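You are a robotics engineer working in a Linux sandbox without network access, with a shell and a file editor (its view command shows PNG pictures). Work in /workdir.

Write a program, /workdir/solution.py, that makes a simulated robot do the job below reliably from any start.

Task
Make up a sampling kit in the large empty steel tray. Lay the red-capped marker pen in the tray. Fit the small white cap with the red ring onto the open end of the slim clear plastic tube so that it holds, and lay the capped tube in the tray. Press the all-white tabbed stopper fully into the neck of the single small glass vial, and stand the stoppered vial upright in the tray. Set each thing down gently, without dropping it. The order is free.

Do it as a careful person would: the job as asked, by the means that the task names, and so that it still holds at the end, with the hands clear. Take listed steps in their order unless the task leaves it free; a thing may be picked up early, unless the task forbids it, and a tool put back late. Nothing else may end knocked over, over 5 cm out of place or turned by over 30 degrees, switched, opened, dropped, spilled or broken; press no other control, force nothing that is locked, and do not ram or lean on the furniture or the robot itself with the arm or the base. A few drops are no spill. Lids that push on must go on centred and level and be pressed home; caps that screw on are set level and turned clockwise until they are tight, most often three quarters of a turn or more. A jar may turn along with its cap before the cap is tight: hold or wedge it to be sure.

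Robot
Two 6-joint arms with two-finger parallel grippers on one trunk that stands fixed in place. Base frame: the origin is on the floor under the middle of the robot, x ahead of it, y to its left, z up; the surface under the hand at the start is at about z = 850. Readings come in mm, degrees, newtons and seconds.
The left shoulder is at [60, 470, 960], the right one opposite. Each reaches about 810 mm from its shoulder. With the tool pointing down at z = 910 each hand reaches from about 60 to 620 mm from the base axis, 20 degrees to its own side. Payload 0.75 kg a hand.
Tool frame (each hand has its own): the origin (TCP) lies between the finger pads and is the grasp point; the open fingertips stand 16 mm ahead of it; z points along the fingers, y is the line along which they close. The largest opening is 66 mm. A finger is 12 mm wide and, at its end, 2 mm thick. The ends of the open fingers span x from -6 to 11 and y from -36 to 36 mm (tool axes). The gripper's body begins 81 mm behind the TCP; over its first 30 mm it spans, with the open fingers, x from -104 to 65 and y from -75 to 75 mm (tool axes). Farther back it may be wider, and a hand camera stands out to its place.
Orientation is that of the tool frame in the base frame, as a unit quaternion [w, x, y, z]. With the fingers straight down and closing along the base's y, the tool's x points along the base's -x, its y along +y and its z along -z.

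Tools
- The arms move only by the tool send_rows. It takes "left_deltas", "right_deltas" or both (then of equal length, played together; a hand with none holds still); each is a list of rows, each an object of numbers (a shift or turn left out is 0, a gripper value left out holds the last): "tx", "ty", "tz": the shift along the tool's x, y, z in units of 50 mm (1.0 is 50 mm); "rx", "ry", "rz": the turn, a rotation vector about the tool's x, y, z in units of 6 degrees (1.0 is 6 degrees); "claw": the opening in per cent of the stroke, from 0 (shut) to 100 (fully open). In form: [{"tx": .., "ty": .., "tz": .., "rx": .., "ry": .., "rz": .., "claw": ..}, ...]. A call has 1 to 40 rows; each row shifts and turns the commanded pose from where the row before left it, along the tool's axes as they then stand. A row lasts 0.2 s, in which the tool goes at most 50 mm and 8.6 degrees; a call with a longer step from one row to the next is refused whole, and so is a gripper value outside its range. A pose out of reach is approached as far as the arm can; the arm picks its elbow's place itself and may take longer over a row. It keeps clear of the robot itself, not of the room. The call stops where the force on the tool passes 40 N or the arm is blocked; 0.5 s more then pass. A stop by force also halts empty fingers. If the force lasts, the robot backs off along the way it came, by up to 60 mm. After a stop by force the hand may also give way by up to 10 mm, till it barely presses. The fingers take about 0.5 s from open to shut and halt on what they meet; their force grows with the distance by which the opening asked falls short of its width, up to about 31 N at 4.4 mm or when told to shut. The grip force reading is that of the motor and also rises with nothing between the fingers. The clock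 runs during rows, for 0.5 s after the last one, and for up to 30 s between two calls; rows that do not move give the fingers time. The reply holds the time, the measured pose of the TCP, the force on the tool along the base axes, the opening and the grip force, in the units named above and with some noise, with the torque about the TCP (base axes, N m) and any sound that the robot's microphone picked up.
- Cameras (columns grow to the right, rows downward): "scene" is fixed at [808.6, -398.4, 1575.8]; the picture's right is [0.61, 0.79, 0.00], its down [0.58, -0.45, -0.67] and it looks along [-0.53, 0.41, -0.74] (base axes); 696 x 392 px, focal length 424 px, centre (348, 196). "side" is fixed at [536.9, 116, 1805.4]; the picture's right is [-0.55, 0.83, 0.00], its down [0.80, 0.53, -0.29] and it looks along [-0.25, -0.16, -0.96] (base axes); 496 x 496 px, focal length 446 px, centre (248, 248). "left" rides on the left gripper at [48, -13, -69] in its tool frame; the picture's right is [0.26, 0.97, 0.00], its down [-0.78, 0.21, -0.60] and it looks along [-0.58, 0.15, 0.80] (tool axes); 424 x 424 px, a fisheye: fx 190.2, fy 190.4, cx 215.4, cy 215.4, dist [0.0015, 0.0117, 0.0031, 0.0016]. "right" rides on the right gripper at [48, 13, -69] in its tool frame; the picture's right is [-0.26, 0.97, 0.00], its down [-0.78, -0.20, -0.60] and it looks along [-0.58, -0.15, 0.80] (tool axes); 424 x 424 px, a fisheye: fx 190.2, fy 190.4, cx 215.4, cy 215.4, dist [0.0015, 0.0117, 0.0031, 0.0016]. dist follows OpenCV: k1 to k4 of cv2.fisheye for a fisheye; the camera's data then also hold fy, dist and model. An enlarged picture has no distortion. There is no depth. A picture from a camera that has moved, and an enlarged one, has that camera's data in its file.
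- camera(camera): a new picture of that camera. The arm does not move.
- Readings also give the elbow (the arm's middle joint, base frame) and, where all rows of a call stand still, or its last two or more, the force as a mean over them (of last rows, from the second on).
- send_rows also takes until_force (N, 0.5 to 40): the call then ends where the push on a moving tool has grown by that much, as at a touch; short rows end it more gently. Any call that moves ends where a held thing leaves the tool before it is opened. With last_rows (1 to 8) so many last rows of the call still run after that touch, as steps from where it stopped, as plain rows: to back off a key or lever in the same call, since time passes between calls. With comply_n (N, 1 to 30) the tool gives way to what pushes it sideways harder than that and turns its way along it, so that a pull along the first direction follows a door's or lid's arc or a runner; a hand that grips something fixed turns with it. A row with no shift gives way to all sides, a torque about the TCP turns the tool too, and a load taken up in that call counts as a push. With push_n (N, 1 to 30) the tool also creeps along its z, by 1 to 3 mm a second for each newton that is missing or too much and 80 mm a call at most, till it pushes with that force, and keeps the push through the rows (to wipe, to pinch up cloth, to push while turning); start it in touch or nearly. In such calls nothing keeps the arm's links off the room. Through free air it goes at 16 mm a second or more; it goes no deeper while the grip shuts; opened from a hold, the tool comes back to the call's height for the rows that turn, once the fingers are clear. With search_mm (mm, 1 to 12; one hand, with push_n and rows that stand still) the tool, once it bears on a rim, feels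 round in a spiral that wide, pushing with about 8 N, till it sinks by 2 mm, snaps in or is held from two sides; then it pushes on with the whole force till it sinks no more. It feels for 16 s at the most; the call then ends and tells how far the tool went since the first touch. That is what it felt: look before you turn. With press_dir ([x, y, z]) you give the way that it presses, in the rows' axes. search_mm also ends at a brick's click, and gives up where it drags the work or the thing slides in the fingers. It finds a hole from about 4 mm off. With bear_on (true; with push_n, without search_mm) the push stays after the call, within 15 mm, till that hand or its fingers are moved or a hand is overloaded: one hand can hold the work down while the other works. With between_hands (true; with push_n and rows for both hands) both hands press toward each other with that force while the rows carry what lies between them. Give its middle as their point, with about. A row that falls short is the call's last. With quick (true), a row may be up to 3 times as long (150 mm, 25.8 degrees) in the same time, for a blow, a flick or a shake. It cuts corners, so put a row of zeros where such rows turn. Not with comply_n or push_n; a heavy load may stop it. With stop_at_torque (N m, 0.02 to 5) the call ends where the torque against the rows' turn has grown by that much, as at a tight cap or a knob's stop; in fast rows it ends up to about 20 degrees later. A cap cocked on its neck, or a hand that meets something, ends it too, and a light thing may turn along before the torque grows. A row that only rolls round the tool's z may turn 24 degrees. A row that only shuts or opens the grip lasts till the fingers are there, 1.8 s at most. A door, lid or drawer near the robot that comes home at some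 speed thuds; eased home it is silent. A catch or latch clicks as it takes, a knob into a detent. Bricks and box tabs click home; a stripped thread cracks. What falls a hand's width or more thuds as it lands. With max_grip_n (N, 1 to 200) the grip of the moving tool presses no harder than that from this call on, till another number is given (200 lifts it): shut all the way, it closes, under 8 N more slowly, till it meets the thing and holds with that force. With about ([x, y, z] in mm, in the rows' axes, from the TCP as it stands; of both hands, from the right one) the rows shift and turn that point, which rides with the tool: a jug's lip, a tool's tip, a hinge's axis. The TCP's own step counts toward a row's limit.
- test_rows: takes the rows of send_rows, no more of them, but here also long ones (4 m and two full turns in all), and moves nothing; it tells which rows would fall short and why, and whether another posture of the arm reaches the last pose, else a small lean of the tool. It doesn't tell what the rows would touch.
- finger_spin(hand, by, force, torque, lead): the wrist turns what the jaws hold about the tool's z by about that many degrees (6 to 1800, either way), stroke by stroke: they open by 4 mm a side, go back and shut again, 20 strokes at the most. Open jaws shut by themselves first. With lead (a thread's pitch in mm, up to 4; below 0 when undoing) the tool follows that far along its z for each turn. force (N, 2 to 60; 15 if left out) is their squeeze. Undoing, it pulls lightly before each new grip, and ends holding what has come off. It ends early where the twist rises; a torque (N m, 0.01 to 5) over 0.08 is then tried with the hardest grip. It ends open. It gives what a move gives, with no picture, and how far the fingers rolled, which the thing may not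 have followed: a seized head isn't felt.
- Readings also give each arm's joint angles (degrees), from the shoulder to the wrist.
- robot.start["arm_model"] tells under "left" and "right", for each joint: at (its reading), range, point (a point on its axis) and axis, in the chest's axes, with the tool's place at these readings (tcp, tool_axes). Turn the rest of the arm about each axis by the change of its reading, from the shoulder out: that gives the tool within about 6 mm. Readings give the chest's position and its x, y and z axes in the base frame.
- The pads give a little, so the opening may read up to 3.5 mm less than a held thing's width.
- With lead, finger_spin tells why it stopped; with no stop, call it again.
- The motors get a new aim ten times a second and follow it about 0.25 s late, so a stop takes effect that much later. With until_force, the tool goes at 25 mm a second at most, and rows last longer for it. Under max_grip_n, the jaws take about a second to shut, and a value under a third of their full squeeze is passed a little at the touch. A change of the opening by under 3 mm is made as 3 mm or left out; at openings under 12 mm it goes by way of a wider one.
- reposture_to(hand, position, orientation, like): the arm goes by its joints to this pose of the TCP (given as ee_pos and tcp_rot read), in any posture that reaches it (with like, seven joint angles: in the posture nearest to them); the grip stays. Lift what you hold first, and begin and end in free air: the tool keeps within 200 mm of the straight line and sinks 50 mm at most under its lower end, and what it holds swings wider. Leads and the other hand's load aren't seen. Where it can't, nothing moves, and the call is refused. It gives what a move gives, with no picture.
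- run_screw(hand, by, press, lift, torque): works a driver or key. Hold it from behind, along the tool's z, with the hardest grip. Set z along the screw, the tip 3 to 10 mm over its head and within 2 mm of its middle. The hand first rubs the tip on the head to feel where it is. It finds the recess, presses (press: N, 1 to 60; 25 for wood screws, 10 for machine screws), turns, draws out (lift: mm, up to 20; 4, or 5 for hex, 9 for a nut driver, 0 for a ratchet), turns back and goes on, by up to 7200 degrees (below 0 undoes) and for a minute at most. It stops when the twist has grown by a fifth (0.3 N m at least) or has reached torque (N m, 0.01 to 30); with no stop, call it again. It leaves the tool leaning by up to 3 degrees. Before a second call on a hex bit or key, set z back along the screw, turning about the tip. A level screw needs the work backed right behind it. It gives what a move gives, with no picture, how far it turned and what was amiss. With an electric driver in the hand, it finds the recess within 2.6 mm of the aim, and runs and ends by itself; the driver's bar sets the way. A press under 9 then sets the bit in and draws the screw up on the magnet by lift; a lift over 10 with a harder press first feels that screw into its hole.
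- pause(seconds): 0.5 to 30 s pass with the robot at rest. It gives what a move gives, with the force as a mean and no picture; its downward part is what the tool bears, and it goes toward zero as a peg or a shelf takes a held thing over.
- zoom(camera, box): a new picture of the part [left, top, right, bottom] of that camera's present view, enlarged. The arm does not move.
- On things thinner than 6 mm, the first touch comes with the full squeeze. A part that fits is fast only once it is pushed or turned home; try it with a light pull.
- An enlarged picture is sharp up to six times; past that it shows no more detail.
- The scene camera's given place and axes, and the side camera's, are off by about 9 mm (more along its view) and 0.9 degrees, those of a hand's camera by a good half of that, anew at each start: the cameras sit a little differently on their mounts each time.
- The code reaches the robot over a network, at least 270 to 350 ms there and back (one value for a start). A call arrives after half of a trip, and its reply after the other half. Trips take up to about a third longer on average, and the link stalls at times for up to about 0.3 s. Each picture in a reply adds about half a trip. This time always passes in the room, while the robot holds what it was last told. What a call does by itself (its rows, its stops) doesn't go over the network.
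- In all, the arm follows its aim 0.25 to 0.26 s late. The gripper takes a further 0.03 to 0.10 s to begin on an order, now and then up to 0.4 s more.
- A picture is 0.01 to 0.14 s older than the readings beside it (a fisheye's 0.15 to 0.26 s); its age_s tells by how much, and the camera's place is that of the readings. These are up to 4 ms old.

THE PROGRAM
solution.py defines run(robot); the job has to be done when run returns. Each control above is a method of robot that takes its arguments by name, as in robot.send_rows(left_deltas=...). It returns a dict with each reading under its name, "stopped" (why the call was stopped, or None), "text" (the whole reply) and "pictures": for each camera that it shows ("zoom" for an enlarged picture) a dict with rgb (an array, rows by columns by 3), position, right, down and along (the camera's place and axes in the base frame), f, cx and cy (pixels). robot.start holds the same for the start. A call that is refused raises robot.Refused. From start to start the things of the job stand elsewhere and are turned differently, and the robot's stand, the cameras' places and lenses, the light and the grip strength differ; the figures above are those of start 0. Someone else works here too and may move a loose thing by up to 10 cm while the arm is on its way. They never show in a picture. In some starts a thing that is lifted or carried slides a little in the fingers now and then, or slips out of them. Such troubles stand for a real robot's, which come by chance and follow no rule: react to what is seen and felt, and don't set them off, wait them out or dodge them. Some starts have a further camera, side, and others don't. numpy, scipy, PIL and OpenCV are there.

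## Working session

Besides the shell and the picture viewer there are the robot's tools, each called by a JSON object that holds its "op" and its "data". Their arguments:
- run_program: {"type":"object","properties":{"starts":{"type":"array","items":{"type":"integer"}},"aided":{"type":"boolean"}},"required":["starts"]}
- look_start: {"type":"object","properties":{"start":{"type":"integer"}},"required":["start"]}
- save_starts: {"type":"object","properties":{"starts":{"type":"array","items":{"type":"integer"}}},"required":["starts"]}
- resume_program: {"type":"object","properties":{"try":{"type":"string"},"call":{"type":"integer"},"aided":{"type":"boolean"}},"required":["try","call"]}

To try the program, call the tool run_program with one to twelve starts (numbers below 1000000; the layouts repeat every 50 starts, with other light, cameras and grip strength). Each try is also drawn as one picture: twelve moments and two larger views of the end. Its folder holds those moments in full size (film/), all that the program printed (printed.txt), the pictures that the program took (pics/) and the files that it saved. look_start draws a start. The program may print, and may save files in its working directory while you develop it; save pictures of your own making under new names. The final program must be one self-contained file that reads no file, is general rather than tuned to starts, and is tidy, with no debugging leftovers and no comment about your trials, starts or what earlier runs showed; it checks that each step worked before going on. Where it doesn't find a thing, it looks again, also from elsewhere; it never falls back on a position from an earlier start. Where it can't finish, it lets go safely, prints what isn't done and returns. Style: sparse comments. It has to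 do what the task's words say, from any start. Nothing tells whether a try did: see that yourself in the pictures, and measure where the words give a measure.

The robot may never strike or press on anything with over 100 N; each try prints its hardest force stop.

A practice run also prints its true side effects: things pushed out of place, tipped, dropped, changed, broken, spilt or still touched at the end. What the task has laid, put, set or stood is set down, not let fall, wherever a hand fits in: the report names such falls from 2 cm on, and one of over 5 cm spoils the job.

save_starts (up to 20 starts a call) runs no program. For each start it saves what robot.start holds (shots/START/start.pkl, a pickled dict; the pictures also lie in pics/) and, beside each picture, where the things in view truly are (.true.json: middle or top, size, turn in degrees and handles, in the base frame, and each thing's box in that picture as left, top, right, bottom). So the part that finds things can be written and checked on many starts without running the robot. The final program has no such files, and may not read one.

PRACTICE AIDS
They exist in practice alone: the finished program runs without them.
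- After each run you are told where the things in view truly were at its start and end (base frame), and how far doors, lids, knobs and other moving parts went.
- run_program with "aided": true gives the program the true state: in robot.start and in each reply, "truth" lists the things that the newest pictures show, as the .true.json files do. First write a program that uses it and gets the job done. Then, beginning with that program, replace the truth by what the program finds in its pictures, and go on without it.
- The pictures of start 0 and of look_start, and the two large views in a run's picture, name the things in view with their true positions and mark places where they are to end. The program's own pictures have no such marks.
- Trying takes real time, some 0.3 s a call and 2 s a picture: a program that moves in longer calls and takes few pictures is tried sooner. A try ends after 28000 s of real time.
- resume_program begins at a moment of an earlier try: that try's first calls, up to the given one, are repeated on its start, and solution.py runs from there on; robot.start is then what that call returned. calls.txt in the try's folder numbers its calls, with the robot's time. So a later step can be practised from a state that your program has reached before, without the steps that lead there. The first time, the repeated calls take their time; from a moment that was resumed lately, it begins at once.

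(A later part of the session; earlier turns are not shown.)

```bash
cd /workdir; cat src/10_geometry.py src/20_vision.py
```

```text
import cv2
import numpy as np
from scipy.ndimage import maximum_filter1d
from scipy.optimize import least_squares
from scipy.spatial.transform import Rotation

BENCH = 850.0
UP = np.array([0.0, 0.0, 1.0])
DOWN = np.diag([-1.0, 1.0, -1.0])
RANDOM = np.random.default_rng(0)


# Geometry: poses are 4 x 4 matrices, in mm and degrees.

def unit(v):
    v = np.asarray(v, float)
    return v / (np.linalg.norm(v, axis=-1, keepdims=True) + 1e-12)


def grid(*axes):
    return np.stack(np.meshgrid(*axes, indexing='ij'), -1).reshape(-1, len(axes))


def turn(vector):
    return Rotation.from_rotvec(np.asarray(vector, float), degrees=True).as_matrix()


def turn_of(matrix):
    return Rotation.from_matrix(matrix).as_rotvec(degrees=True)


def yawed(degrees):
    return turn(np.multiply.outer(degrees, UP))


def turn_between(a, b):
    return turn(unit(np.cross(a, b)) * angle(a, b))


def angle(a, b):
    return np.degrees(np.arccos(np.clip(unit(a) @ unit(b), -1, 1)))


def heading(v):
    return np.degrees(np.arctan2(v[1], v[0]))


def pose(place=(0, 0, 0), axes=np.eye(3)):
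    matrix = np.zeros(np.broadcast_shapes(np.shape(place)[:-1], np.shape(axes)[:-2]) + (4, 4))
    matrix[..., :3, :3], matrix[..., :3, 3], matrix[..., 3, 3] = axes, place, 1
    return matrix


def inverse(matrix):
    return np.linalg.inv(matrix)


def apply(matrix, points):
    return np.asarray(points, float) @ matrix[:3, :3].T + matrix[:3, 3]


def along(distance):
    return pose(np.multiply.outer(distance, UP))


def shifted(matrix, shift):
    return pose(shift) @ matrix


def spun(matrix, rotation, about):
    return pose(about - rotation @ about, rotation) @ matrix


# Seeing: outlines of known shapes are matched to the edges in a picture.

ANY, LIGHT, RED, MILKY = range(4)
BINS = 16
# From the logarithms of red, green and blue to lightness, redness and the bluish haze of clear plastic.
CUES = np.float32([[1 / 3, 1 / 3, 1 / 3], [0.5, -0.25, -0.25], [-0.3, -0.25, 0.69]])


def project(lens, place, points):
    x, y, z = np.moveaxis((np.asarray(points, float) - place[:3, 3]) @ place[:3, :3], -1, 0)
    if 'dist' in lens:
        off = np.hypot(x, y) + 1e-9
        theta = np.arctan2(off, z)
        gain = theta * np.polyval([*lens['dist'][::-1], 1], theta ** 2) / off
    else:
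        gain = 1 / np.maximum(z, 1)
    return np.stack([lens['cx'] + lens['f'] * gain * x - 0.5, lens['cy'] + lens['f'] * gain * y - 0.5], -1)


def given_place(picture):
    u, _, v = np.linalg.svd(np.column_stack([picture[k] for k in ('right', 'down', 'along')]))
    return pose(picture['position'], u @ v)


class View:
    def __init__(self, picture, place=None, hides=None):
        self.data, self.hides = picture, hides
        self.place = given_place(picture) if place is None else place
        self.eye = self.place[:3, 3]
        self.size = np.array(picture['rgb'].shape[1::-1])
        self.planes = np.log(cv2.GaussianBlur(picture['rgb'].astype(np.float32), (0, 0), 0.7) + 20) @ CUES.T
        smooth = cv2.GaussianBlur(self.planes, (0, 0), 0.8)
        self.dx, self.dy = (cv2.Sobel(smooth, -1, *order, scale=0.125) for order in ((1, 0), (0, 1)))
        light, _, milky = np.percentile(np.hypot(self.dx, self.dy), 30, axis=(0, 1))
        self.grain = np.float32([light, light, np.hypot(light, 0.0035), 0.7 * milky]).clip([0.0015] * 3 + [0.0004])
        self.maps = {}

    def project(self, points):
        return project(self.data, self.place, points)

    def ray(self, pixel):
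        d = self.data
        x, y = (pixel[0] + 0.5 - d['cx']) / d['f'], (pixel[1] + 0.5 - d['cy']) / d['f']
        theta = off = np.hypot(x, y) + 1e-9
        if 'dist' not in d:
            return unit(self.place[:3, :3] @ [x, y, 1])
        for _ in range(4):
            theta = off / np.polyval([*d['dist'][::-1], 1], theta ** 2)
        return unit(self.place[:3, :3] @ [x, y, off / np.tan(theta)])

    def scale(self, point):
        """Pixels per mm at a point."""
        return self.data['f'] / np.linalg.norm(point - self.eye, axis=-1)

    def holds(self, pixels, margin=2):
        if 'dist' in self.data:
            return np.linalg.norm(pixels - (self.size - 1) / 2, axis=-1) < self.size[1] / 2 - 3 - margin
        return np.all((pixels >= margin) & (pixels < self.size - 1 - margin), axis=-1)

    def sample(self, image, pixels):
        flat = pixels.reshape(-1, pixels.shape[-2], 2).astype(np.float32)
        values = cv2.remap(image, flat, None, cv2.INTER_LINEAR, borderMode=cv2.BORDER_REPLICATE)
        return values.reshape(pixels.shape[:-1] + image.shape[2:])

    def edge_maps(self, stride):
        """For each cue and direction, how much more edge lies at a place than round about it, up to 127."""
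        if stride not in self.maps:
            power = self.dx ** 2 + self.dy ** 2
            floor = (5 * self.grain) ** 2
            maps = np.zeros((4, BINS, *(-(-self.size[::-1] // stride))), np.int8)
            spread = np.ones((2 * (stride // 2) + 1,) * 2, np.uint8)
            for k in range(BINS):
                a = 2 * np.pi * k / BINS
                across = np.float32(np.cos(a)) * self.dx + np.float32(np.sin(a)) * self.dy
                shares = [(across ** 2).sum(2) / (power.sum(2) + floor[ANY]),
                          *(across.clip(0) ** 2 / (power + floor[1:])).transpose(2, 0, 1)]
                for cue, share in enumerate(shares):
                    pooled = cv2.dilate(share ** 3, spread)[::stride, ::stride]
                    maps[cue, k] = np.rint(127 * (cv2.GaussianBlur(pooled, (0, 0), 0.6) - cv2.blur(pooled, (17, 17))))
            self.maps[stride] = maps.reshape(4 * BINS, *maps.shape[2:])
        return self.maps[stride]


class Shape:
    """Edges of a body about its z axis: rings (r, z), walls (r0, z0, r1, z1) and wires (corners).

    Each may end in a cue: LIGHT, RED or MILKY, and the way in which that grows, as (outward, upward) or, for a
    wire, as a vector. Solids (r, z0, z1) hide what lies behind them.
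    """

    def __init__(self, rings=(), walls=(), wires=(), solids=(), balls=(), step=1.5):
        self.rings, self.walls, self.wires, self.solids = rings, walls, wires, solids
        self.balls, self.step, self.from_afar, self.part, self.seat = np.array(balls, float), step, self, None, 0
        rows = []
        for r, z, *cue in rings:
            a = np.linspace(0, 2 * np.pi, max(8, int(2 * np.pi * r / step)), endpoint=False)
            out = np.column_stack([np.cos(a), np.sin(a), 0 * a])
            kind, dr, dz = cue or (ANY, 0, 0)
            rows.append(np.column_stack([r * out + z * UP, np.cross(UP, out), dr * out + dz * UP, kind + 0 * a]))
        for corners, *cue in wires:
            rows += [self.line(a, b, *cue) for a, b in zip(corners, corners[1:])]
        self.rows = np.vstack(rows)
        low, high = self.rows[:, :3].min(0), self.rows[:, :3].max(0)
        self.middle, self.radius = (low + high) / 2, np.linalg.norm(high - low) / 2

    def with_part(self, part, seat):
        whole = Shape(self.rings + [(r, z + seat, *cue) for r, z, *cue in part.rings],
                      self.walls + [(r0, z0 + seat, r1, z1 + seat, *cue) for r0, z0, r1, z1, *cue in part.walls],
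                      self.wires, self.solids + [(r, z0 + seat, z1 + seat) for r, z0, z1 in part.solids],
                      [*self.balls, *(part.balls + [0, 0, seat, 0])], self.step)
        whole.part, whole.seat = part, seat
        return whole

    def line(self, a, b, kind=ANY, toward=(0, 0, 0)):
        a, b = np.asarray(a, float), np.asarray(b, float)
        length = np.sqrt((b - a) @ (b - a))
        count = min(max(1, round(length / self.step)), 30)
        rows = np.empty((count, 10))
        rows[:, :3] = a + (np.arange(count)[:, None] + 0.5) / count * (b - a)
        rows[:, 3:] = *(b - a) / length, *toward, kind
        return rows

    def edges(self, eye):
        """Rows of point, tangent, way of the cue and kind of the cue, for what shows from the eye."""
        rows = [self.rows]
        for r0, z0, r1, z1, *cue in self.walls:
            kind, dr = cue or (ANY, 0)
            cosine = (r0 + (r1 - r0) * (eye[2] - z0) / (z1 - z0)) / max(np.hypot(eye[0], eye[1]), 1e-6)
            for side in (-1, 1) if abs(cosine) < 0.9 else ():
                a = np.arctan2(eye[1], eye[0]) + side * np.arccos(cosine)
                out = np.array([np.cos(a), np.sin(a), 0])
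                rows.append(self.line(r0 * out + z0 * UP, r1 * out + z1 * UP, kind, dr * out))
        rows = np.vstack(rows)
        return rows[~self.hides(rows[:, :3], eye)]

    def distance(self, points):
        (*_, low, radius), (*_, high, _) = self.balls[[0, -1]]
        return np.linalg.norm(points - points[..., 2:].clip(low, high) * UP, axis=-1) - radius

    def hides(self, points, eye, margin=-0.02):
        rays = eye - points
        rise = np.where(abs(rays[:, 2]) < 1e-6, 1e-6, rays[:, 2])
        nearest = -np.sum(points[:, :2] * rays[:, :2], 1) / (np.sum(rays[:, :2] ** 2, 1) + 1e-9)
        hidden = np.zeros(len(points), bool)
        for r, z0, z1 in self.solids:
            a, b = np.sort([(z0 - margin - points[:, 2]) / rise, (z1 + margin - points[:, 2]) / rise], 0)
            s = np.clip(nearest, np.maximum(a, 0), b)
            hidden |= (b > 0) & (np.linalg.norm(points[:, :2] + s[:, None] * rays[:, :2], axis=1) < r + margin)
        return hidden


def outline(view, shape, place):
    """The shape's edge points that the view can show, with their pixels, normals in the picture and cues."""
    rows = shape.edges((view.eye - place[:3, 3]) @ place[:3, :3])
    if view.hides:
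        rows = rows[~view.hides(apply(place, rows[:, :3]))]
    points = apply(place, [rows[:, :3], rows[:, :3] + 0.1 * rows[:, 3:6], rows[:, :3] + 0.1 * rows[:, 6:9]])
    pixels, ahead, toward = view.project(points)
    normals = unit(ahead - pixels)[:, ::-1] * [1, -1]
    normals[np.sum(normals * (toward - pixels), 1) < 0] *= -1
    return points[0], pixels, normals, rows[:, 9].astype(int)


def sweep(view, shape, guesses, cell, grain, level=True, taken=()):
    """Slides each guess over its own square, cell mm wide, past the balls taken. Gives (score, pose), best first."""
    found = []
    middles = (np.asarray(guesses) @ [*shape.middle, 1])[:, :3]
    inside = view.holds(view.project(middles), -0.5 * cell * view.scale(middles.mean(0)))
    if not inside.any():
        return found
    scales = view.scale(middles[inside])
    stride = max(1, round(grain * np.median(scales)))
    half = int(np.ceil(0.7 * cell * scales.max() / stride))
    maps = np.pad(view.edge_maps(stride), ((0, 0), (2 * half, 2 * half), (2 * half, 2 * half)))
    free = np.ones(maps.shape[1:], np.int8)
    for *centre, radius in taken:
        pixel = np.round(view.project(centre) / stride + 2 * half).clip(-1e4, 1e4).astype(int)
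        cv2.circle(free, pixel.tolist(), round((radius + 5) * view.scale(centre) / stride), 0, -1)
    maps *= free
    windows = np.lib.stride_tricks.sliding_window_view(maps, (2 * half + 1,) * 2, axis=(1, 2))
    for guess, middle in zip(np.asarray(guesses)[inside], middles[inside]):
        _, pixels, normals, cues = outline(view, shape, guess)
        u, v = np.round(pixels / stride).astype(int).T + half
        keep = (u >= 0) & (v >= 0) & (u < windows.shape[2]) & (v < windows.shape[1])
        if keep.sum() < 12:
            continue
        bins = np.round(np.arctan2(normals[:, 1], normals[:, 0]) * BINS / (2 * np.pi)).astype(int) % BINS
        sides = np.linalg.svd(pixels[keep] - pixels[keep].mean(0), full_matrices=False)[0].T * keep.sum() ** 0.5
        total, *lopsided = np.tensordot(np.vstack([keep[keep], sides]).astype(np.float32),
                                        windows[(cues * BINS + bins)[keep], v[keep], u[keep]], 1)
        score = (total - 0.5 * np.hypot(*lopsided)) / (len(u) + 10) / 127
        row, column = np.unravel_index(score.argmax(), score.shape)
        ray = view.ray(view.project(middle) + stride * np.array([column - half, row - half]))
        if level:
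            moved = shifted(guess, view.eye + ray * (middle[2] - view.eye[2]) / ray[2] - middle)
        else:
            moved = spun(guess, turn_between(middle - view.eye, ray), view.eye)
        found.append((float(score.max()), moved))
    return sorted(found, key=lambda item: -item[0])


def nearest_edges(view, pixels, normals, cues, reach):
    """How far along each normal the best edge lies, and how sure it is."""
    steps = np.arange(-reach - 1.25, reach + 1.26, 0.5)
    tangents = normals[:, ::-1] * [1, -1]
    spots = (pixels[:, None, None] + np.linspace(-2.5, 2.5, 5)[:, None, None] * tangents[:, None, None]
             + steps[:, None] * normals[:, None, None])
    profile = view.sample(view.planes, spots).mean(1)
    rise = (profile[:, 3:] - profile[:, :-3]) / 1.5
    steps = (steps[3:] + steps[:-3]) / 2
    slope = np.choose(cues[:, None], [np.linalg.norm(rise, axis=2), *rise.transpose(2, 0, 1)]).clip(0)
    peak = (slope[:, 1:-1] >= slope[:, 2:]) & (slope[:, 1:-1] >= slope[:, :-2])
    sure = slope ** 2 / (slope ** 2 + (4 * view.grain[cues, None]) ** 2)
    merit = peak * (sure * slope ** 0.3)[:, 1:-1] / (1 + (steps[1:-1] / reach) ** 2)
    rows, best = np.arange(len(pixels)), merit.argmax(1) + 1
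    low, mid, high = slope[rows, best - 1], slope[rows, best], slope[rows, best + 1]
    offset = steps[best] + 0.25 * np.clip((high - low) / (2 * mid - low - high + 1e-9), -1, 1)
    return offset, sure[rows, best] * (merit.max(1) > 0) * view.holds(pixels)


def support(view, shape, place):
    """The share of the outline that lies on edges. Part of it may be hidden or outside the picture."""
    _, pixels, normals, cues = outline(view, shape, place)
    if len(pixels) < 12:
        return 0.0
    offset, sure = nearest_edges(view, pixels, normals, cues, 2.5)
    count = max(view.holds(pixels).sum(), len(pixels) / 2, len(shape.rows) / 3)
    return float(sure @ np.exp(-(offset / 1.5) ** 2) / count)


def astray(shape, place, start):
    return np.append(apply(place - start, shape.middle), turn_of(place[:3, :3] @ start[:3, :3].T))


def fit(view, shape, place, doubt, reaches=(6, 5, 4, 3, 2, 2)):
    """Refines a pose that may be off by doubt: along the three axes in mm, then about them in degrees."""
    stiffness, start = 1 / np.square(doubt), place
    for reach in reaches:
        points, pixels, normals, cues = outline(view, shape, place)
        if view.holds(pixels).sum() < 12:
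            break
        offset, sure = nearest_edges(view, pixels, normals, cues, reach)
        middle = apply(place, shape.middle)
        moves = [points + 0.1 * axis for axis in np.eye(3)]
        moves += [points + np.radians(0.1) * np.cross(axis, points - middle) for axis in np.eye(3)]
        slopes = np.sum((view.project(moves) - pixels) * normals, 2).T / 0.1
        change, pull = np.zeros(6), stiffness * astray(shape, place, start)
        for width in (reach, reach / 1.5, reach / 2, reach / 2):
            weight = 0.25 * sure / (1 + ((offset - slopes @ change) / width) ** 2) ** 2
            change = np.linalg.solve(slopes.T * weight @ slopes + np.diag(stiffness), slopes.T * weight @ offset - pull)
        place = shifted(spun(place, turn(change[3:]), middle), change[:3])
    return place


def best_fit(view, shape, places, doubt, reaches=(6, 5, 4, 3, 2, 2), expected=None):
    """Support and pose of the best of the fits from these poses. Those near an expected pose are favoured."""
    def merit(item):
        off = 0 if expected is None else astray(shape, item[1], expected) / doubt
        return item[0] - 0.04 * np.log1p(np.sum(np.square(off)))

    fits = [fit(view, shape, place, doubt, reaches) for place in places]
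    return max(((support(view, shape, place), place) for place in fits), key=merit, default=(0, None))


def enlarged(robot, camera, lens, place, point, radius):
    size = np.array(lens['rgb'].shape[1::-1])
    half = np.clip(lens['f'] * np.arctan2(radius, np.linalg.norm(point - place[:3, 3])), size[1] / 12, size[1] / 2)
    middle = np.clip(project(lens, place, point), half, size - half)
    return robot.zoom(camera=camera, box=[round(v) for v in (*middle - half, *middle + half)])['pictures']['zoom']


def mosaic(robot, camera, region):
    """One picture, enlarged three times, of all that a fixed camera shows of a region."""
    lens = robot.start['pictures'][camera]
    size = np.array(lens['rgb'].shape[1::-1])
    pixels = project(lens, given_place(lens), region)
    low = pixels.min(0).clip(0, size - size // 3).astype(int)
    high = (pixels.max(0) - size // 3).clip(low, size - size // 3).astype(int)
    whole = 3 * (high - low + size // 3)
    cx, cy = 3 * ([lens['cx'], lens['cy']] - low)
    total = np.zeros((*whole[::-1], 4), np.float32)
    fade = np.outer(*(np.minimum(np.arange(1, n + 1), np.arange(n, 0, -1)).clip(0, 30) for n in size[::-1]))
    for corner in grid(*map(np.linspace, low, high, np.ceil((high - low) / (size / 3 - 10)).astype(int) + 1)):
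        tile = robot.zoom(camera=camera, box=[int(v) for v in (*corner, *corner + size // 3)])['pictures']['zoom']
        gain = 3 * lens['f'] / tile['f']
        warp = np.array([[gain, 0, cx - gain * tile['cx']], [0, gain, cy - gain * tile['cy']]])
        total += cv2.warpAffine(np.dstack([tile['rgb'] * fade[..., None], fade]).astype(np.float32), warp, whole.tolist())
    return {**lens, 'rgb': total[..., :3] / (total[..., 3:] + 1e-6), 'f': 3 * lens['f'], 'cx': cx, 'cy': cy}
```

```bash
cd /workdir; cat src/30_shapes.py src/40_arm.py
```

```text
# The things of the job. The z axis of each is its long axis; standing things start at their foot.

def rim(length, width, radius, z, inward):
    """The sides of a rounded rectangle, lighter on the inside or on the outside."""
    corners = []
    for k, (sx, sy) in enumerate(((1, 1), (-1, 1), (-1, -1), (1, -1))):
        a = np.radians(90 * k + np.linspace(0, 90, 4))
        corners += [(sx * (length / 2 - radius) + radius * c, sy * (width / 2 - radius) + radius * s, z)
                    for c, s in zip(np.cos(a), np.sin(a))]
    return [([a, b], LIGHT, inward * unit(np.cross(UP, np.subtract(b, a))))
            for a, b in zip(corners, corners[1:] + corners[:1])]


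def beads(radius, low, high):
    return [(0, 0, z, radius) for z in np.linspace(low, high, int((high - low) / 8) + 2)]


def clear_tube(cue):
    wings = [([(x, s * 9.5, -1), (x, s * 14.8, -1)], cue, (-x / 5.5, 0, 0)) for s in (-1, 1) for x in (-5.5, 5.5)]
    wings += [([(-5.5, s * 14.8, -1), (5.5, s * 14.8, -1)], cue, (0, -s, 0)) for s in (-1, 1)]
    return Shape(
        rings=[(10.5, 0, cue, -1, -1), (10.5, -2, cue, -1, 1), (8.6, -91.5, cue, -1, 0.5)], wires=wings,
        walls=[(8.85, -91, 8.85, -2, cue, -1), (2, -104, 2.2, -94, cue, -1)],
        solids=[(10.5, -2, 0), (8.6, -91.5, -2), (2, -104, -91.5)], balls=beads(9, -95, -5))


def white_stopper(cue):
    return Shape(rings=[(6.3, 0.2), (9.8, 12.4), (9.7, 13.7, cue, -1, 0), (3.75, 13.7)], walls=[(6.3, 0.5, 7, 12.4)],
                 solids=[(6.3, 0, 12.4), (9.8, 12.4, 13.4), (9.7, 13.4, 13.7)], balls=beads(10, 10, 12), step=1)


class Dish(Shape):
    def distance(self, points):
        beyond = abs(points[..., :2]) - [88, 48]
        to_wall = np.linalg.norm(beyond.clip(0), axis=-1) + beyond.max(-1).clip(None, 0) - 13
        return np.hypot(to_wall, (points[..., 2] - 19).clip(0)) - 3

    def hides(self, points, eye):
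        at_rim = points + (eye - points) * (20.5 - points[:, 2:]) / (eye[2] - points[:, 2:])
        return (points[:, 2] < 10) & np.any(abs(at_rim[:, :2]) > [97, 57], 1)


TRAY = Dish(
    wires=rim(206, 126, 15, 20.5, 1) + rim(197, 117, 10.5, 20.5, -1) + rim(196, 116, 10, 2.5, 1),
    balls=[(x, y, z, 3) for x, y in Shape(wires=rim(202, 122, 13, 0, 1), step=7).rows[:, :2] for z in (10, 19)], step=4)
MARKER = Shape(
    rings=[(8.45, -67.2, RED, 0, 1), (8.45, -59.2, RED, 0, -1), (8.7, 20.3, RED, 0, 1), (6.5, 67.3, RED, 0, -1)],
    walls=[(8.45, -67.2, 8.45, -59.2, RED, -1), (8.45, -59.2, 8.45, 18.5), (8.7, 20.3, 8.7, 62.5, RED, -1)],
    solids=[(8.45, -67.2, 20.3), (8.7, 20.3, 62.5), (6.5, 62.5, 67.3)], balls=beads(9, -60, 60), step=2.5)
TUBE = clear_tube(ANY)
TUBE.from_afar = clear_tube(MILKY)
MOUTH = Shape(rings=[(10.5, 0, MILKY, -1, 0), (8.85, -0.5, MILKY, 1, 0)], balls=beads(9, -9, -5), step=1)
CAP = Shape(
    rings=[(7.3, 0.2), (8.1, 6.3), (9, 14.8, RED, 0, 1), (8.41, 23.3, RED, 0, -1), (8.4, 27), (2, 28, LIGHT, 1, 0)],
    walls=[(7.3, 0.5, 7.3, 6.3), (8.1, 6.3, 8.1, 14.8), (9, 14.8, 9, 22.8, RED, -1), (8.4, 23.3, 8.4, 27)],
    solids=[(7.3, 0, 6.3), (8.1, 6.3, 14.8), (9, 14.8, 22.8), (8.4, 22.8, 27)], balls=beads(9, 9, 20), step=1)
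STOPPER = white_stopper(ANY)
STOPPER.from_afar = white_stopper(LIGHT)
TAB = Shape(wires=[([(6.4, -3.7, 19.5), (10, -3.7, 19.5), (10, 3.7, 19.5), (6.4, 3.7, 19.5), (6.4, -3.7, 19.5)],),
                   ([(6.4, -3.7, 13.7), (6.4, 3.7, 13.7)],),
                   *(([(x, y, 13.7), (x, y, 19.5)],) for x in (6.4, 10) for y in (-3.7, 3.7))], step=0.5)
VIAL = Shape(
    rings=[(12, 1), (10, 41.5), (10, 44.3), (8.5, 44.8, LIGHT, 1, 0), (7.5, 44.8, LIGHT, -1, 0)],
    walls=[(12, 2, 12, 32)], solids=[(12, 1, 32), (10, 41.5, 44.3)], balls=beads(12, 12, 35), step=1)
CAP_SEAT, STOPPER_SEAT, LIP = -7.0, 32.6, 45.0
CAPPED, STOPPERED = TUBE.with_part(CAP, CAP_SEAT), VIAL.with_part(STOPPER, STOPPER_SEAT)


def finger_outline(width):
    wires = []
    for s in (-1, 1):
        y = s * width / 2
        a, b, c, d, e = (10.3, y + s * 12.7, -26), (4.95, y + s * 1.57, 0), (4.95, y, 0), (-4.95, y, 0), \
            (-11.5, y + s * 1.72, -20)
        wires += [([a, b], LIGHT, (1, s, 0)), ([b, c], LIGHT, (0, 0, 1)), ([c, d], LIGHT, (0, -s, 0.3)),
                  ([d, e], LIGHT, (-1, -s, 0))]
    return Shape(wires=wires, step=1)


def hand_balls(width):
    fingers = [(x, s * (width / 2 + 1.6 + 0.43 * back), -back, 0.5) for s in (-1, 1)
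               for back in (0, 7, 15, 25, 37, 50, 65, 80) for x in (5 + 0.2 * back, -5 - 0.33 * min(back, 45))]
    body = [(0, y, -115, 24) for y in (-52, -26, 0, 26, 52)]
    return np.array(fingers + body + [(42, 0, -95, 24), (-82, 0, -122, 28), (-45, 0, -130, 22), (0, 0, -155, 45),
                                      (0, 0, -215, 42)])


def behind_fingers(points, eye, width):
    """Whether a finger, taken as a wedge, lies between the eye and each point, all in the hand's frame."""
    hidden = np.zeros(points.shape[:-1], bool)
    for s in (-1, 1):
        normals = np.array([(0, 0, 1), (0, -s, -0.086), (0, s, 0.43), (1, 0, 0.2), (-1, 0, 0.33)])
        limits = np.array([0, -width / 2, width / 2 + 1.6, 5, 5]) + 0.6
        room, rate = limits - normals @ eye, (points - eye) @ normals.T
        share = room / np.where(abs(rate) < 1e-9, 1e-9, rate)
        hidden |= np.where(rate < 0, share, 0).max(-1) < np.where(rate >= 0, share, 1).min(-1).clip(None, 1)
    return hidden


def placed(place, balls):
    """Balls (x, y, z, radius) as they lie for one pose or many."""
    centres = balls[:, :3] @ np.swapaxes(place[..., :3, :3], -1, -2) + place[..., None, :3, 3]
    return np.concatenate([centres, np.broadcast_to(balls[:, 3:], centres.shape[:-1] + (1,))], -1)


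# The arms. The hand's frame has the tool's axes and lies midway between the fingertips.

STROKE = 66.0


class Chain:
    """An arm's joints: azimuth, lean of the upper arm, elbow, forearm roll, wrist pitch and wrist roll."""
    LOW = np.array([-150, -60, 35, -150, 16, -165])
    HIGH = np.array([150, 76, 155, 150, 118, 165])
    STIFFNESS = np.array([1.2, 3.7, 4.5, 1.0, 1.5, 0.3])

    def __init__(self, start, side):
        model = start['arm_model'][side]
        points = np.array([model['point'][k] for k in (1, 3, 5)] + [model['tcp']]) + start['chest position']
        self.shoulder = points[0]
        self.upper, self.fore, self.hand = np.linalg.norm(np.diff(points, axis=0), axis=1)

    def links(self, q):
        """Axes and far end of the upper arm, the forearm and the hand."""
        upper = Rotation.from_euler('ZY', q[..., :2], degrees=True).as_matrix()
        fore = upper @ turn(q[..., 2:3] * [0, 1, 0])
        hand = fore @ Rotation.from_euler('ZYZ', q[..., 3:], degrees=True).as_matrix()
        elbow = self.shoulder + self.upper * upper[..., 2]
        wrist = elbow + self.fore * fore[..., 2]
        return (upper, elbow), (fore, wrist), (hand, wrist + self.hand * hand[..., 2])

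    def forward(self, q):
        return pose(*self.links(q)[2][::-1])

    def solve(self, place):
        x, y, z = np.moveaxis(place[..., :3, 3] - self.hand * place[..., :3, 2] - self.shoulder, -1, 0)
        cosine = (x * x + y * y + z * z - self.upper ** 2 - self.fore ** 2) / (2 * self.upper * self.fore)
        bend, azimuth = np.arccos(np.clip(cosine, -1, 0.9)), np.arctan2(y, x)
        lean = np.arctan2(np.hypot(x, y), z) - np.arctan2(np.sin(bend), self.upper / self.fore + np.cos(bend))
        fore = Rotation.from_euler('ZY', np.stack([azimuth, lean + bend], -1)).as_matrix()
        m = np.swapaxes(fore, -1, -2) @ place[..., :3, :3]
        return np.degrees(np.stack([azimuth, lean, bend, np.arctan2(m[..., 1, 2], m[..., 0, 2]),
                                    np.arccos(np.clip(m[..., 2, 2], -1, 1)),
                                    np.arctan2(m[..., 2, 1], -m[..., 2, 0])], -1))

    def allows(self, q, margin=0):
        return np.all((q > self.LOW + margin) & (q < self.HIGH - margin), -1)

    def play(self, q):
        """By how much each joint's command leads it at rest, and by how much more when it moves."""
        radius = np.linalg.norm((self.links(q)[1][1] - self.shoulder)[:2])
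        return (np.array([0, (240 - radius) / 260, 0, 0, 0, 0]),
                np.array([0.11, np.interp(radius, [270, 440], [0.78, 1.08]), 0.33, 0.1, 0.1, 0.1]))


class Trouble(Exception):
    pass


class Arm:
    # How far the true joints (degrees), fingertips (mm) and camera axes (degrees) may be from those read.
    DOUBT = np.array([2.5, 2.5, 2.5, 4, 3, 4, 1.5, 1.5, 1.5, 0.6, 0.6, 0.6])

    def __init__(self, robot, side, things):
        self.robot, self.side, self.things = robot, side, things
        self.chain, self.lens = Chain(robot.start, side), robot.start['pictures'][side]
        self.errors, self.load, self.held, self.beside, self.heard = np.zeros(12), None, None, np.zeros((1, 4)), ''
        self.note(robot.start)
        self.nominal = inverse(self.chain.forward(self.joints)) @ given_place(self.lens)
        self.mount = inverse(self.tips(self.errors)) @ self.nominal

    def note(self, reply):
        axes = Rotation.from_quat(np.roll(reply[self.side + '_tcp_rot'], -1)).as_matrix()
        self.joints = self.chain.solve(pose(reply[self.side + '_ee_pos'], axes))
        self.width = reply[self.side + '_width']
        self.heard += str(reply.get('heard', ''))
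        self.force = np.array(reply.get(self.side + '_mean force', reply[self.side + '_force']))

    @staticmethod
    def tips(errors):
        return pose(errors[6:9] + [2.8, 0, 15], turn(errors[9:]))

    def hand_at(self, joints, errors=None):
        errors = self.errors if errors is None else errors
        return self.chain.forward(joints + errors[:6]) @ self.tips(errors)

    def joints_for(self, hand):
        return self.chain.solve(hand @ inverse(self.tips(self.errors))) - self.errors[:6]

    @property
    def hand(self):
        return self.hand_at(self.joints)

    def send(self, rows, **options):
        for first in range(0, len(rows), 40):
            reply = self.robot.send_rows(**{self.side + '_deltas': rows[first:first + 40]}, **options)
            self.note(reply)
            if reply['stopped']:
                break
        return reply

    def rows(self, aims):
        """Rows through these joint angles, starting at the first, with long steps divided."""
        aims = np.array(aims)
        while True:
            places = self.chain.forward(aims)
            steps = inverse(places[:-1]) @ places[1:]
            shifts, turns = steps[:, :3, 3] / 50, turn_of(steps[:, :3, :3]) / 6
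            long = np.flatnonzero((np.linalg.norm(shifts, axis=1) > 0.85) | (np.linalg.norm(turns, axis=1) > 1.35))
            if not len(long):
                return [dict(zip(('tx', 'ty', 'tz', 'rx', 'ry', 'rz'), row))
                        for row in np.hstack([shifts, turns]).tolist()]
            aims = np.insert(aims, long + 1, (aims[long] + aims[long + 1]) / 2, 0)

    def follow(self, path):
        """Leads each joint by its friction's play, then eases off so that the next move starts from slack."""
        aims = [self.joints + self.chain.play(self.joints)[0]]
        for before, q in zip([self.joints, *path], path):
            sag, play = self.chain.play(q)
            aims.append(q + sag + play * np.clip((q - before) / 0.1, -1, 1))
        reply = self.send(self.rows(aims + aims[-1:] * 3 + [q + sag]))
        if reply['stopped']:
            raise Trouble(f'the {self.side} arm stopped: {reply["stopped"]}')

    def straight(self, goal, step):
        start = self.hand
        shift, rotation = goal[:3, 3] - start[:3, 3], turn_of(goal[:3, :3] @ start[:3, :3].T)
        count = int(max(np.linalg.norm(shift) / step, np.linalg.norm(rotation) / 4)) + 1
        share = np.arange(1, count + 1)[:, None] / count
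        return self.joints_for(pose(start[:3, 3] + share * shift, turn(share * rotation) @ start[:3, :3]))

    def reach(self, goal, within=None, step=15):
        for _ in range(4):
            self.follow(self.straight(goal, step))
            if within is None or np.linalg.norm(self.hand[:3, 3] - goal[:3, 3]) < within:
                break

    def sink(self, point, goal, force):
        """Lowers a point of the hand to the goal, or till it pushes with this force. Gives the height left.

        The shoulder does the lowering. The joints with little friction keep the point over the goal, and each
        joint is led by as much as it would yield to the push.
        """
        aim = base = self.joints + self.chain.play(self.joints)[0]
        bend, free, last = self.joints[2], None, apply(self.hand, point)
        for _ in range(50):
            here = apply(self.hand, point)
            slopes = ((self.hand_at(self.joints + 0.1 * np.eye(6)) @ [*point, 1])[:, :3] - here) / 0.1
            yields = -np.degrees(slopes[:, 2]) / 1000 / self.chain.STIFFNESS
            lead = (aim - self.joints - sum(self.chain.play(self.joints)))[1] / yields[1]
            if here[2] < last[2] - 0.8 and (free is None or lead < free + 3):
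                free = max(lead, -2)
            push, miss, last = max(lead - (free or 0), 0), goal - here, here
            record('sink',side=self.side,miss=miss,push=push,force=self.force,lead=lead)
            if miss[2] > -0.3 or push > force or self.force[2] > 31:
                break
            drop = min(-miss[2], np.interp(np.linalg.norm(miss[:2]), [0.7, 1.5], [1.5, 0.6])) / -slopes[1, 2]
            change = np.array([0, drop, 0.3 * (bend - self.joints[2]), 0, 0, 0])
            change[[0, 3, 4]] = np.linalg.pinv(slopes[[0, 3, 4], :2].T) @ (
                0.4 * miss[:2] - (push < 3 and lead > -5) * drop * slopes[1, :2])
            base = base + change
            before, aim = aim, base + push * yields * [1, 0, 1, 1, 1, 1]
            if self.send(self.rows([before, aim]) + [{'rz': 0.25}, {'rz': -0.25}, {}, {}])['stopped']:
                raise Trouble(f'the {self.side} arm pushed too hard')
        left = apply(self.hand, point)[2] - goal[2]
        self.send(self.rows(np.linspace(aim, self.joints + self.chain.play(self.joints)[0], 3)))
        return left

    def obstacles(self, *spared):
        return np.vstack([self.beside] + [thing.balls for thing in self.things
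                                          if thing.place is not None and thing not in spared])

    def effort(self, hands, width, *spared):
        """How awkward each pose of the hand is; infinite where it is out of reach or would touch something."""
        cost = np.full(hands.shape[:-2], np.inf)
        good = hands[..., 2, 2] < -0.1
        good[good] = self.chain.allows(self.joints_for(hands[good]), 5) if good.any() else []
        if not good.any():
            return cost
        hands = hands[good]
        q, balls = self.joints_for(hands), placed(hands, hand_balls(width))
        gaps = [648 - balls[..., 0] + (BENCH + 130 - balls[..., 2]).clip(0), 3 * (balls[..., 2] - BENCH - balls[..., 3])]
        gaps += [np.linalg.norm(balls[..., :3] - ball[:3], axis=-1) - balls[..., 3] - ball[3] for ball in self.beside]
        for thing in self.things:
            if thing.place is not None and thing not in spared:
                gaps.append(thing.shape.distance(apply(inverse(thing.place), balls[..., :3])) - balls[..., 3])
        gap = (np.min(gaps, 0) - 8 * (balls[..., 3] > 1)).min(1)
        terms = [np.degrees(np.arccos(np.clip(-hands[:, 2, 2], -1, 1))) / 40, (62 - q[:, 2]).clip(0) / 15,
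                 (35 - q[:, 4]).clip(0) / 15, q[:, 3] / 150, q[:, 5] / 250, (11 - gap).clip(0) / 4]
        free = (gap > 3) & self.chain.allows(self.joints_for(shifted(hands @ along(-45), 20 * UP)))
        cost[good] = np.where(free, np.sum(np.square(terms), 0), np.inf)
        return cost

    def travel(self, goal, level=65, descend=True):
        """Up, across by the joints and down, with hand and load this high over the bench and clear of things."""
        end = self.joints_for(goal)
        hands = self.hand_at(np.linspace(self.joints, end, int(abs(end - self.joints).max() / 3.5) + 2))
        balls, others = hand_balls(self.width), self.obstacles()
        if self.load:
            balls = np.vstack([balls, placed(self.held, self.load.shape.balls)])
        balls = placed(hands, balls)[:, :, None]
        near = np.linalg.norm(balls[..., :2] - others[:, :2], axis=-1) < balls[..., 3] + others[:, 3] + 30
        floor = np.maximum(near * (others[:, 2] + others[:, 3] + 14), BENCH + level)
        lift = maximum_filter1d((floor - balls[..., 2] + balls[..., 3]).max((1, 2)).clip(0), 3)
        hands = shifted(hands, np.outer(lift, UP))
        if lift[0] > 3:
            self.reach(hands[0], step=20)
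        self.follow(self.joints_for(hands[1:]))
        if descend and lift[-1] > 3:
            self.reach(goal)

    def park(self):
        """Out of the other arm's way: high when empty, low over the bench with a load."""
        y = 0.85 * self.chain.shoulder[1]
        goal = pose([330, min(y, 280), BENCH + 30] if self.load else [270, y, BENCH + 220], DOWN)
        if np.linalg.norm(self.hand[:2, 3] - goal[:2, 3]) > 30 or self.hand[2, 3] < goal[2, 3] - 30:
            self.travel(goal, 30 if self.load else 100, descend=False)

    def open(self, width, **options):
        return self.send([{'claw': 100 * width / STROKE}] * 3, **options)

    def view(self, point=None, radius=None):
        """The hand camera's whole picture, or an enlarged one of this ball."""
        if point is None:
            picture = self.robot.camera(camera=self.side)['pictures'][self.side]
        else:
            picture = enlarged(self.robot, self.side, self.lens, self.hand @ self.mount, point, radius)
        self.joints = self.chain.solve(given_place(picture) @ inverse(self.nominal))
        back, eye, width, load, held = inverse(self.hand), self.mount[:3, 3], self.width, self.load, self.held

        def hides(points):
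            points = apply(back, points)
            return behind_fingers(points, eye, width) | (
                load is not None and load.shape.hides(apply(inverse(held), points), apply(inverse(held), eye), 0.5))

        return View(picture, self.hand @ self.mount, hides)
```

```bash
cd /workdir; cat src/50_calibration.py src/60_things.py
```

```text
# Calibration: the fingertips tell where a hand's camera sits, and looks at the tray tell the joints' errors.

CORNERS = np.array([(x, y, 20.5, 0) for x in (-100, 100) for y in (-60, 60)])


def learn_fingers(arm):
    view, shape = View(arm.view(arm.hand[:3, 3], 52).data, arm.mount), finger_outline(arm.width)
    guesses = pose(grid(range(-12, 13, 8), range(-12, 13, 8), range(-18, 19, 3)))
    score, place = best_fit(view, shape, [p for _, p in sweep(view, shape, guesses, 8, 0.7)[:6]],
                            [10] * 3 + [0.05] * 3, (10, 8, 6, 4, 3, 2))
    if score > 0.6:
        arm.mount = pose(-place[:3, 3]) @ arm.mount
    return score > 0.6


class Calibration:
    def __init__(self, arms, tray):
        self.arms, self.tray, self.seen = arms, tray, []
        self.doubt = np.concatenate([Arm.DOUBT, Arm.DOUBT, [20, 20, 2]])
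        self.errors, self.spread = np.zeros(27), np.diag(self.doubt ** 2)
        self.solve()

    def tray_at(self, errors):
        return shifted(self.tray @ pose(axes=yawed(errors[26])), [*errors[24:26], 0])

    def relative(self, arm, joints, errors):
        """The tray in the camera's frame."""
        own = errors[:24].reshape(2, 12)[self.arms.index(arm)]
        return inverse(arm.hand_at(joints, own) @ arm.mount) @ self.tray_at(errors)

    @staticmethod
    def offsets(relative, reference):
        """How far apart the corners show, in units of a sighting's scatter."""
        corners, others = placed(relative, CORNERS)[..., :3], placed(reference, CORNERS)[..., :3]
        distance = np.linalg.norm(others, axis=-1, keepdims=True)
        return ((unit(corners) - unit(others)) * distance / (0.6 + distance / 400)).reshape(-1, 12)

    def postures(self, arm, count=6000):
        """Joint angles from which the whole tray shows well."""
        place = RANDOM.uniform([220, -330, BENCH + 110], [560, 330, BENCH + 230], (count, 3))
        axes = turn(RANDOM.uniform(-50, 50, (count, 3)) * [1, 1, 0]) @ yawed(RANDOM.uniform(-180, 180, count)) @ DOWN
        hands = pose(place, axes)
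        joints, balls = arm.joints_for(hands), placed(hands, hand_balls(STROKE))
        sight = (hands @ arm.mount)[:, :3, 3] - self.tray[:3, 3]
        joints = joints[arm.chain.allows(joints, 8) & ((balls[..., 2] - balls[..., 3]).min(1) > BENCH + 100)
                        & ((balls[..., 0] + balls[..., 3]).max(1) < 590)
                        & (unit(sight)[:, 2] > 0.6) & (np.linalg.norm(sight, axis=1) < 400)]
        corners = placed(self.relative(arm, joints, self.errors), CORNERS * [1.1, 1.1, 1, 1])[..., :3]
        hidden = behind_fingers(apply(arm.mount, corners), arm.mount[:3, 3], STROKE)
        return joints[np.all((unit(corners)[..., 2] > 0.6) & (unit(corners)[..., 1] < 0.5) & ~hidden, 1)]

    def next_posture(self, arm):
        joints = self.postures(arm)
        relative = self.relative(arm, joints, self.errors)
        slopes = np.stack([10 * self.offsets(self.relative(arm, joints, self.errors + 0.1 * step), relative)
                           for step in np.eye(27)], -1)
        gain = np.linalg.slogdet(np.eye(12) + slopes @ self.spread @ np.swapaxes(slopes, 1, 2))[1]
        return joints[np.argmax(gain + RANDOM.uniform(0, 0.5, len(gain)))]

    def sight(self, arm, joints, picture, count):
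        view = View(picture, np.eye(4), lambda p: behind_fingers(apply(arm.mount, p), arm.mount[:3, 3], STROKE))
        guesses = [self.relative(arm, joints, errors)
                   for errors in RANDOM.multivariate_normal(self.errors, 2 * self.spread, count)]
        found = [place for _, place in sweep(view, TRAY, guesses, 40, 2, level=False)[:8]]
        score, place = best_fit(view, TRAY, found, [15] * 3 + [6] * 3, (5, 4, 3, 3, 2, 2, 1.5))
        return [(arm, joints, place)] if score > 0.5 else []

    def misses(self, errors):
        return np.vstack([self.offsets(self.relative(arm, joints, errors), place) for arm, joints, place in self.seen])

    def solve(self):
        def residuals(errors):
            off = self.misses(errors)
            return np.append(off / (1 + (off ** 2).sum(1, keepdims=True) / 30) ** 0.25, errors / self.doubt)

        if self.seen:
            result = least_squares(residuals, self.errors)
            self.errors, self.spread = result.x, inverse(result.jac.T @ result.jac)
        for arm, errors in zip(self.arms, self.errors[:24].reshape(2, 12)):
            arm.errors = errors

    def run(self):
        """Whether both arms' sightings agree on one tray."""
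        pictures = []
        for arm in self.arms:
            for _ in range(10):
                if sum(entry[0] is arm for entry in self.seen) < 7:
                    arm.travel(arm.hand_at(self.next_posture(arm)), 100)
                    picture = arm.view().data
                    pictures.append((arm, arm.joints, picture))
                    self.seen += self.sight(*pictures[-1], 200)
                    self.solve()
            arm.park()
        self.seen = [entry for taken in pictures for entry in self.sight(*taken, 10)]
        self.solve()
        agreed = [entry[0] for entry in self.seen] and np.linalg.norm(self.misses(self.errors), axis=1) < 5
        return all(sum(entry[0] is arm and good for entry, good in zip(self.seen, agreed)) >= 6 for arm in self.arms)


# Where the things are, and how they can be held.

SPINS = pose(axes=yawed(np.arange(0, 360, 12)))
REGION = grid([170, 680], [-400, 400], [BENCH])
SEEN, FOUND = 0.42, 0.5  # The support needed where a thing is known to be, and anywhere else.


def grips(heights, pitches, depth):
    """Hand poses in a thing's frame: the fingertips pass a point of its axis by depth, at a pitch to that axis."""
    height, pitch = grid(heights, [*pitches, *(-p for p in pitches if p)]).T
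    return pose(np.outer(height, UP), turn(np.outer(pitch, [0, 1, 0])) @ DOWN) @ along(depth)


def resting(height, pitch=0, middle=0):
    return pose([0, 0, BENCH + height], turn([0, pitch, 0])) @ along(-middle)


class Thing:
    """Its place is None while it is held or lost. A thing that takes a part has a second shape, with the part on."""

    def __init__(self, name, shapes, rests=(), width=None, holds=None, spins=SPINS):
        self.name, self.shapes, self.rests, self.width, self.grips, self.spins = name, shapes, rests, width, holds, spins
        self.place, self.joined, self.pressed, self.set_down = None, False, False, False

    @property
    def shape(self):
        return self.shapes[self.joined]

    @property
    def middle(self):
        return apply(self.place, self.shape.middle)

    @property
    def balls(self):
        return placed(self.place, self.shape.balls)

    @property
    def upright(self):
        return self.place[2, 2] > 0.9

    @property
    def rest(self):
        return min(self.rests, key=lambda rest: abs(rest[2, 2] - self.place[2, 2]))

    def grounded(self, place):
        """The place, brought to the height of the thing's rest."""
        return shifted(place, apply(self.rest - place, self.shape.middle) * UP) if self.rests else place

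    def settle(self, place):
        """Takes this place, tilted as in the nearest of the thing's rests."""
        self.place, axis = place, place[:3, 2]
        if self.rests:
            level = unit([*axis[:2], 0]) * abs(self.rest[0, 2]) + self.rest[2, 2] * UP
            self.place = spun(place, turn_between(axis, level), self.middle)

    def candidates(self, view, rests, taken, count=3):
        """The likeliest places of the thing in a wide view."""
        shape, large = self.shape.from_afar, self.shape.radius > 40
        cell = min(100 if large else 60, (view.eye[2] - BENCH) / 6)
        spots = grid(np.arange(160 + cell / 2, 680, cell), np.arange(-400 + cell / 2, 400, cell), [0])
        turned = [pose(axes=yawed(yaw)) @ rest for rest in rests
                  for yaw in range(0, 360, 5 if large else 360 if abs(rest[2, 2]) > 0.99 else 20)]
        found = []
        for _, place in sweep(view, shape, shifted(np.array(turned), spots[:, None]).reshape(-1, 4, 4), cell,
                              2.2 if large else 1, taken=taken)[:200]:
            middle = apply(place, shape.middle)
            if len(found) < count and all(np.linalg.norm(middle - apply(p, shape.middle)) > 20 for p in found):
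                found.append(place)
        return [fit(view, shape, place, [5, 5, 0.01, 0.01, 0.01, 4], (4, 3, 2)) for place in found]

    def match(self, view, shape, place, doubt, taken=()):
        cell, heights = (24, [0]) if doubt > 12 else (12, [-3, 0, 3])
        steps = cell * np.arange(-round(doubt / cell), round(doubt / cell) + 1)
        yaws = [0] if self.upright and shape.radius < 40 else np.linspace(-1, 1, 9) * min(doubt / 2, 12)
        expected = self.grounded(place)
        guesses = np.array([spun(expected, yawed(yaw), apply(expected, shape.middle)) for yaw in yaws])
        guesses = shifted(guesses, grid(steps, steps, heights)[:, None]).reshape(-1, 4, 4)
        found = sweep(view, shape, guesses, cell, cell / 24 + shape.radius / 120, taken=taken)
        return best_fit(view, shape, [place, *(guess for _, guess in found[:10])],
                        [doubt, doubt, 2, 0.5, 0.5, 4 + min(doubt / 4, 8)], expected=expected)

    def locate(self, view, doubt, wide=0, taken=()):
        """Support and pose of the best match within doubt mm of the thing's place, or of a better one within wide."""
        near = self.match(view, self.shape, self.place, doubt)
        if not wide:
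            return near
        far = self.match(view, self.shape, self.match(view, self.shape, self.place, wide, taken)[1], 8)
        return far if far[0] > near[0] + 0.08 else near

    def recognise(self, view, needed):
        """Whether the view supports the thing this well, with or without its part. If so, it is settled there."""
        found, whole = [self.match(view, shape, self.place, 8) for shape in self.shapes], self.shapes[-1]
        joined = bool(whole.part and found[1][0] > found[0][0] - 0.07
                      and support(view, whole.part, found[1][1] @ along(whole.seat)) > 0.3)
        score, place = found[joined]
        if score > needed:
            self.joined, self.pressed = joined, self.pressed and joined
            self.settle(place)
        return score > needed


def find_tab(view, stopper):
    """The stopper's pose, turned about its axis to where the tab shows."""
    return max(stopper @ pose(axes=yawed(np.arange(0, 360, 3))), key=lambda place: support(view, TAB, place))


def things_of_the_job():
    across, above = (45, 60, 75, 90, 105, 120, 135), (0, 12, 24, 36, 48, 90)
    return [Thing('tray', [TRAY], [resting(0)], holds=grips([20], (0, 20, 40), 0)),
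            Thing('marker', [MARKER], [resting(9, 90)], 18, grips((-42, -20, 0, 40), across, 4.5)),
            Thing('cap', [CAP], [resting(0), resting(8.5, 87, 14), resting(28, 180)], 18,
                  grips([19.5], (*above, 132, 144), 3)),
            Thing('vial', [VIAL, STOPPERED], [resting(0), resting(12, 90, 22)], 24,
                  grips([25], (0, 15, 30, 40, 50, 90), 6)),
            Thing('stopper', [STOPPER], [resting(0), resting(8, 73, 6)], 20, grips([13], above, 3),
                  SPINS[abs(SPINS[:, 0, 0]) > 0.8]),
            Thing('tube', [TUBE, CAPPED], [resting(9.6, 89, -52)], 17.7, grips((-70, -46, -22), across, 4.5))]
```

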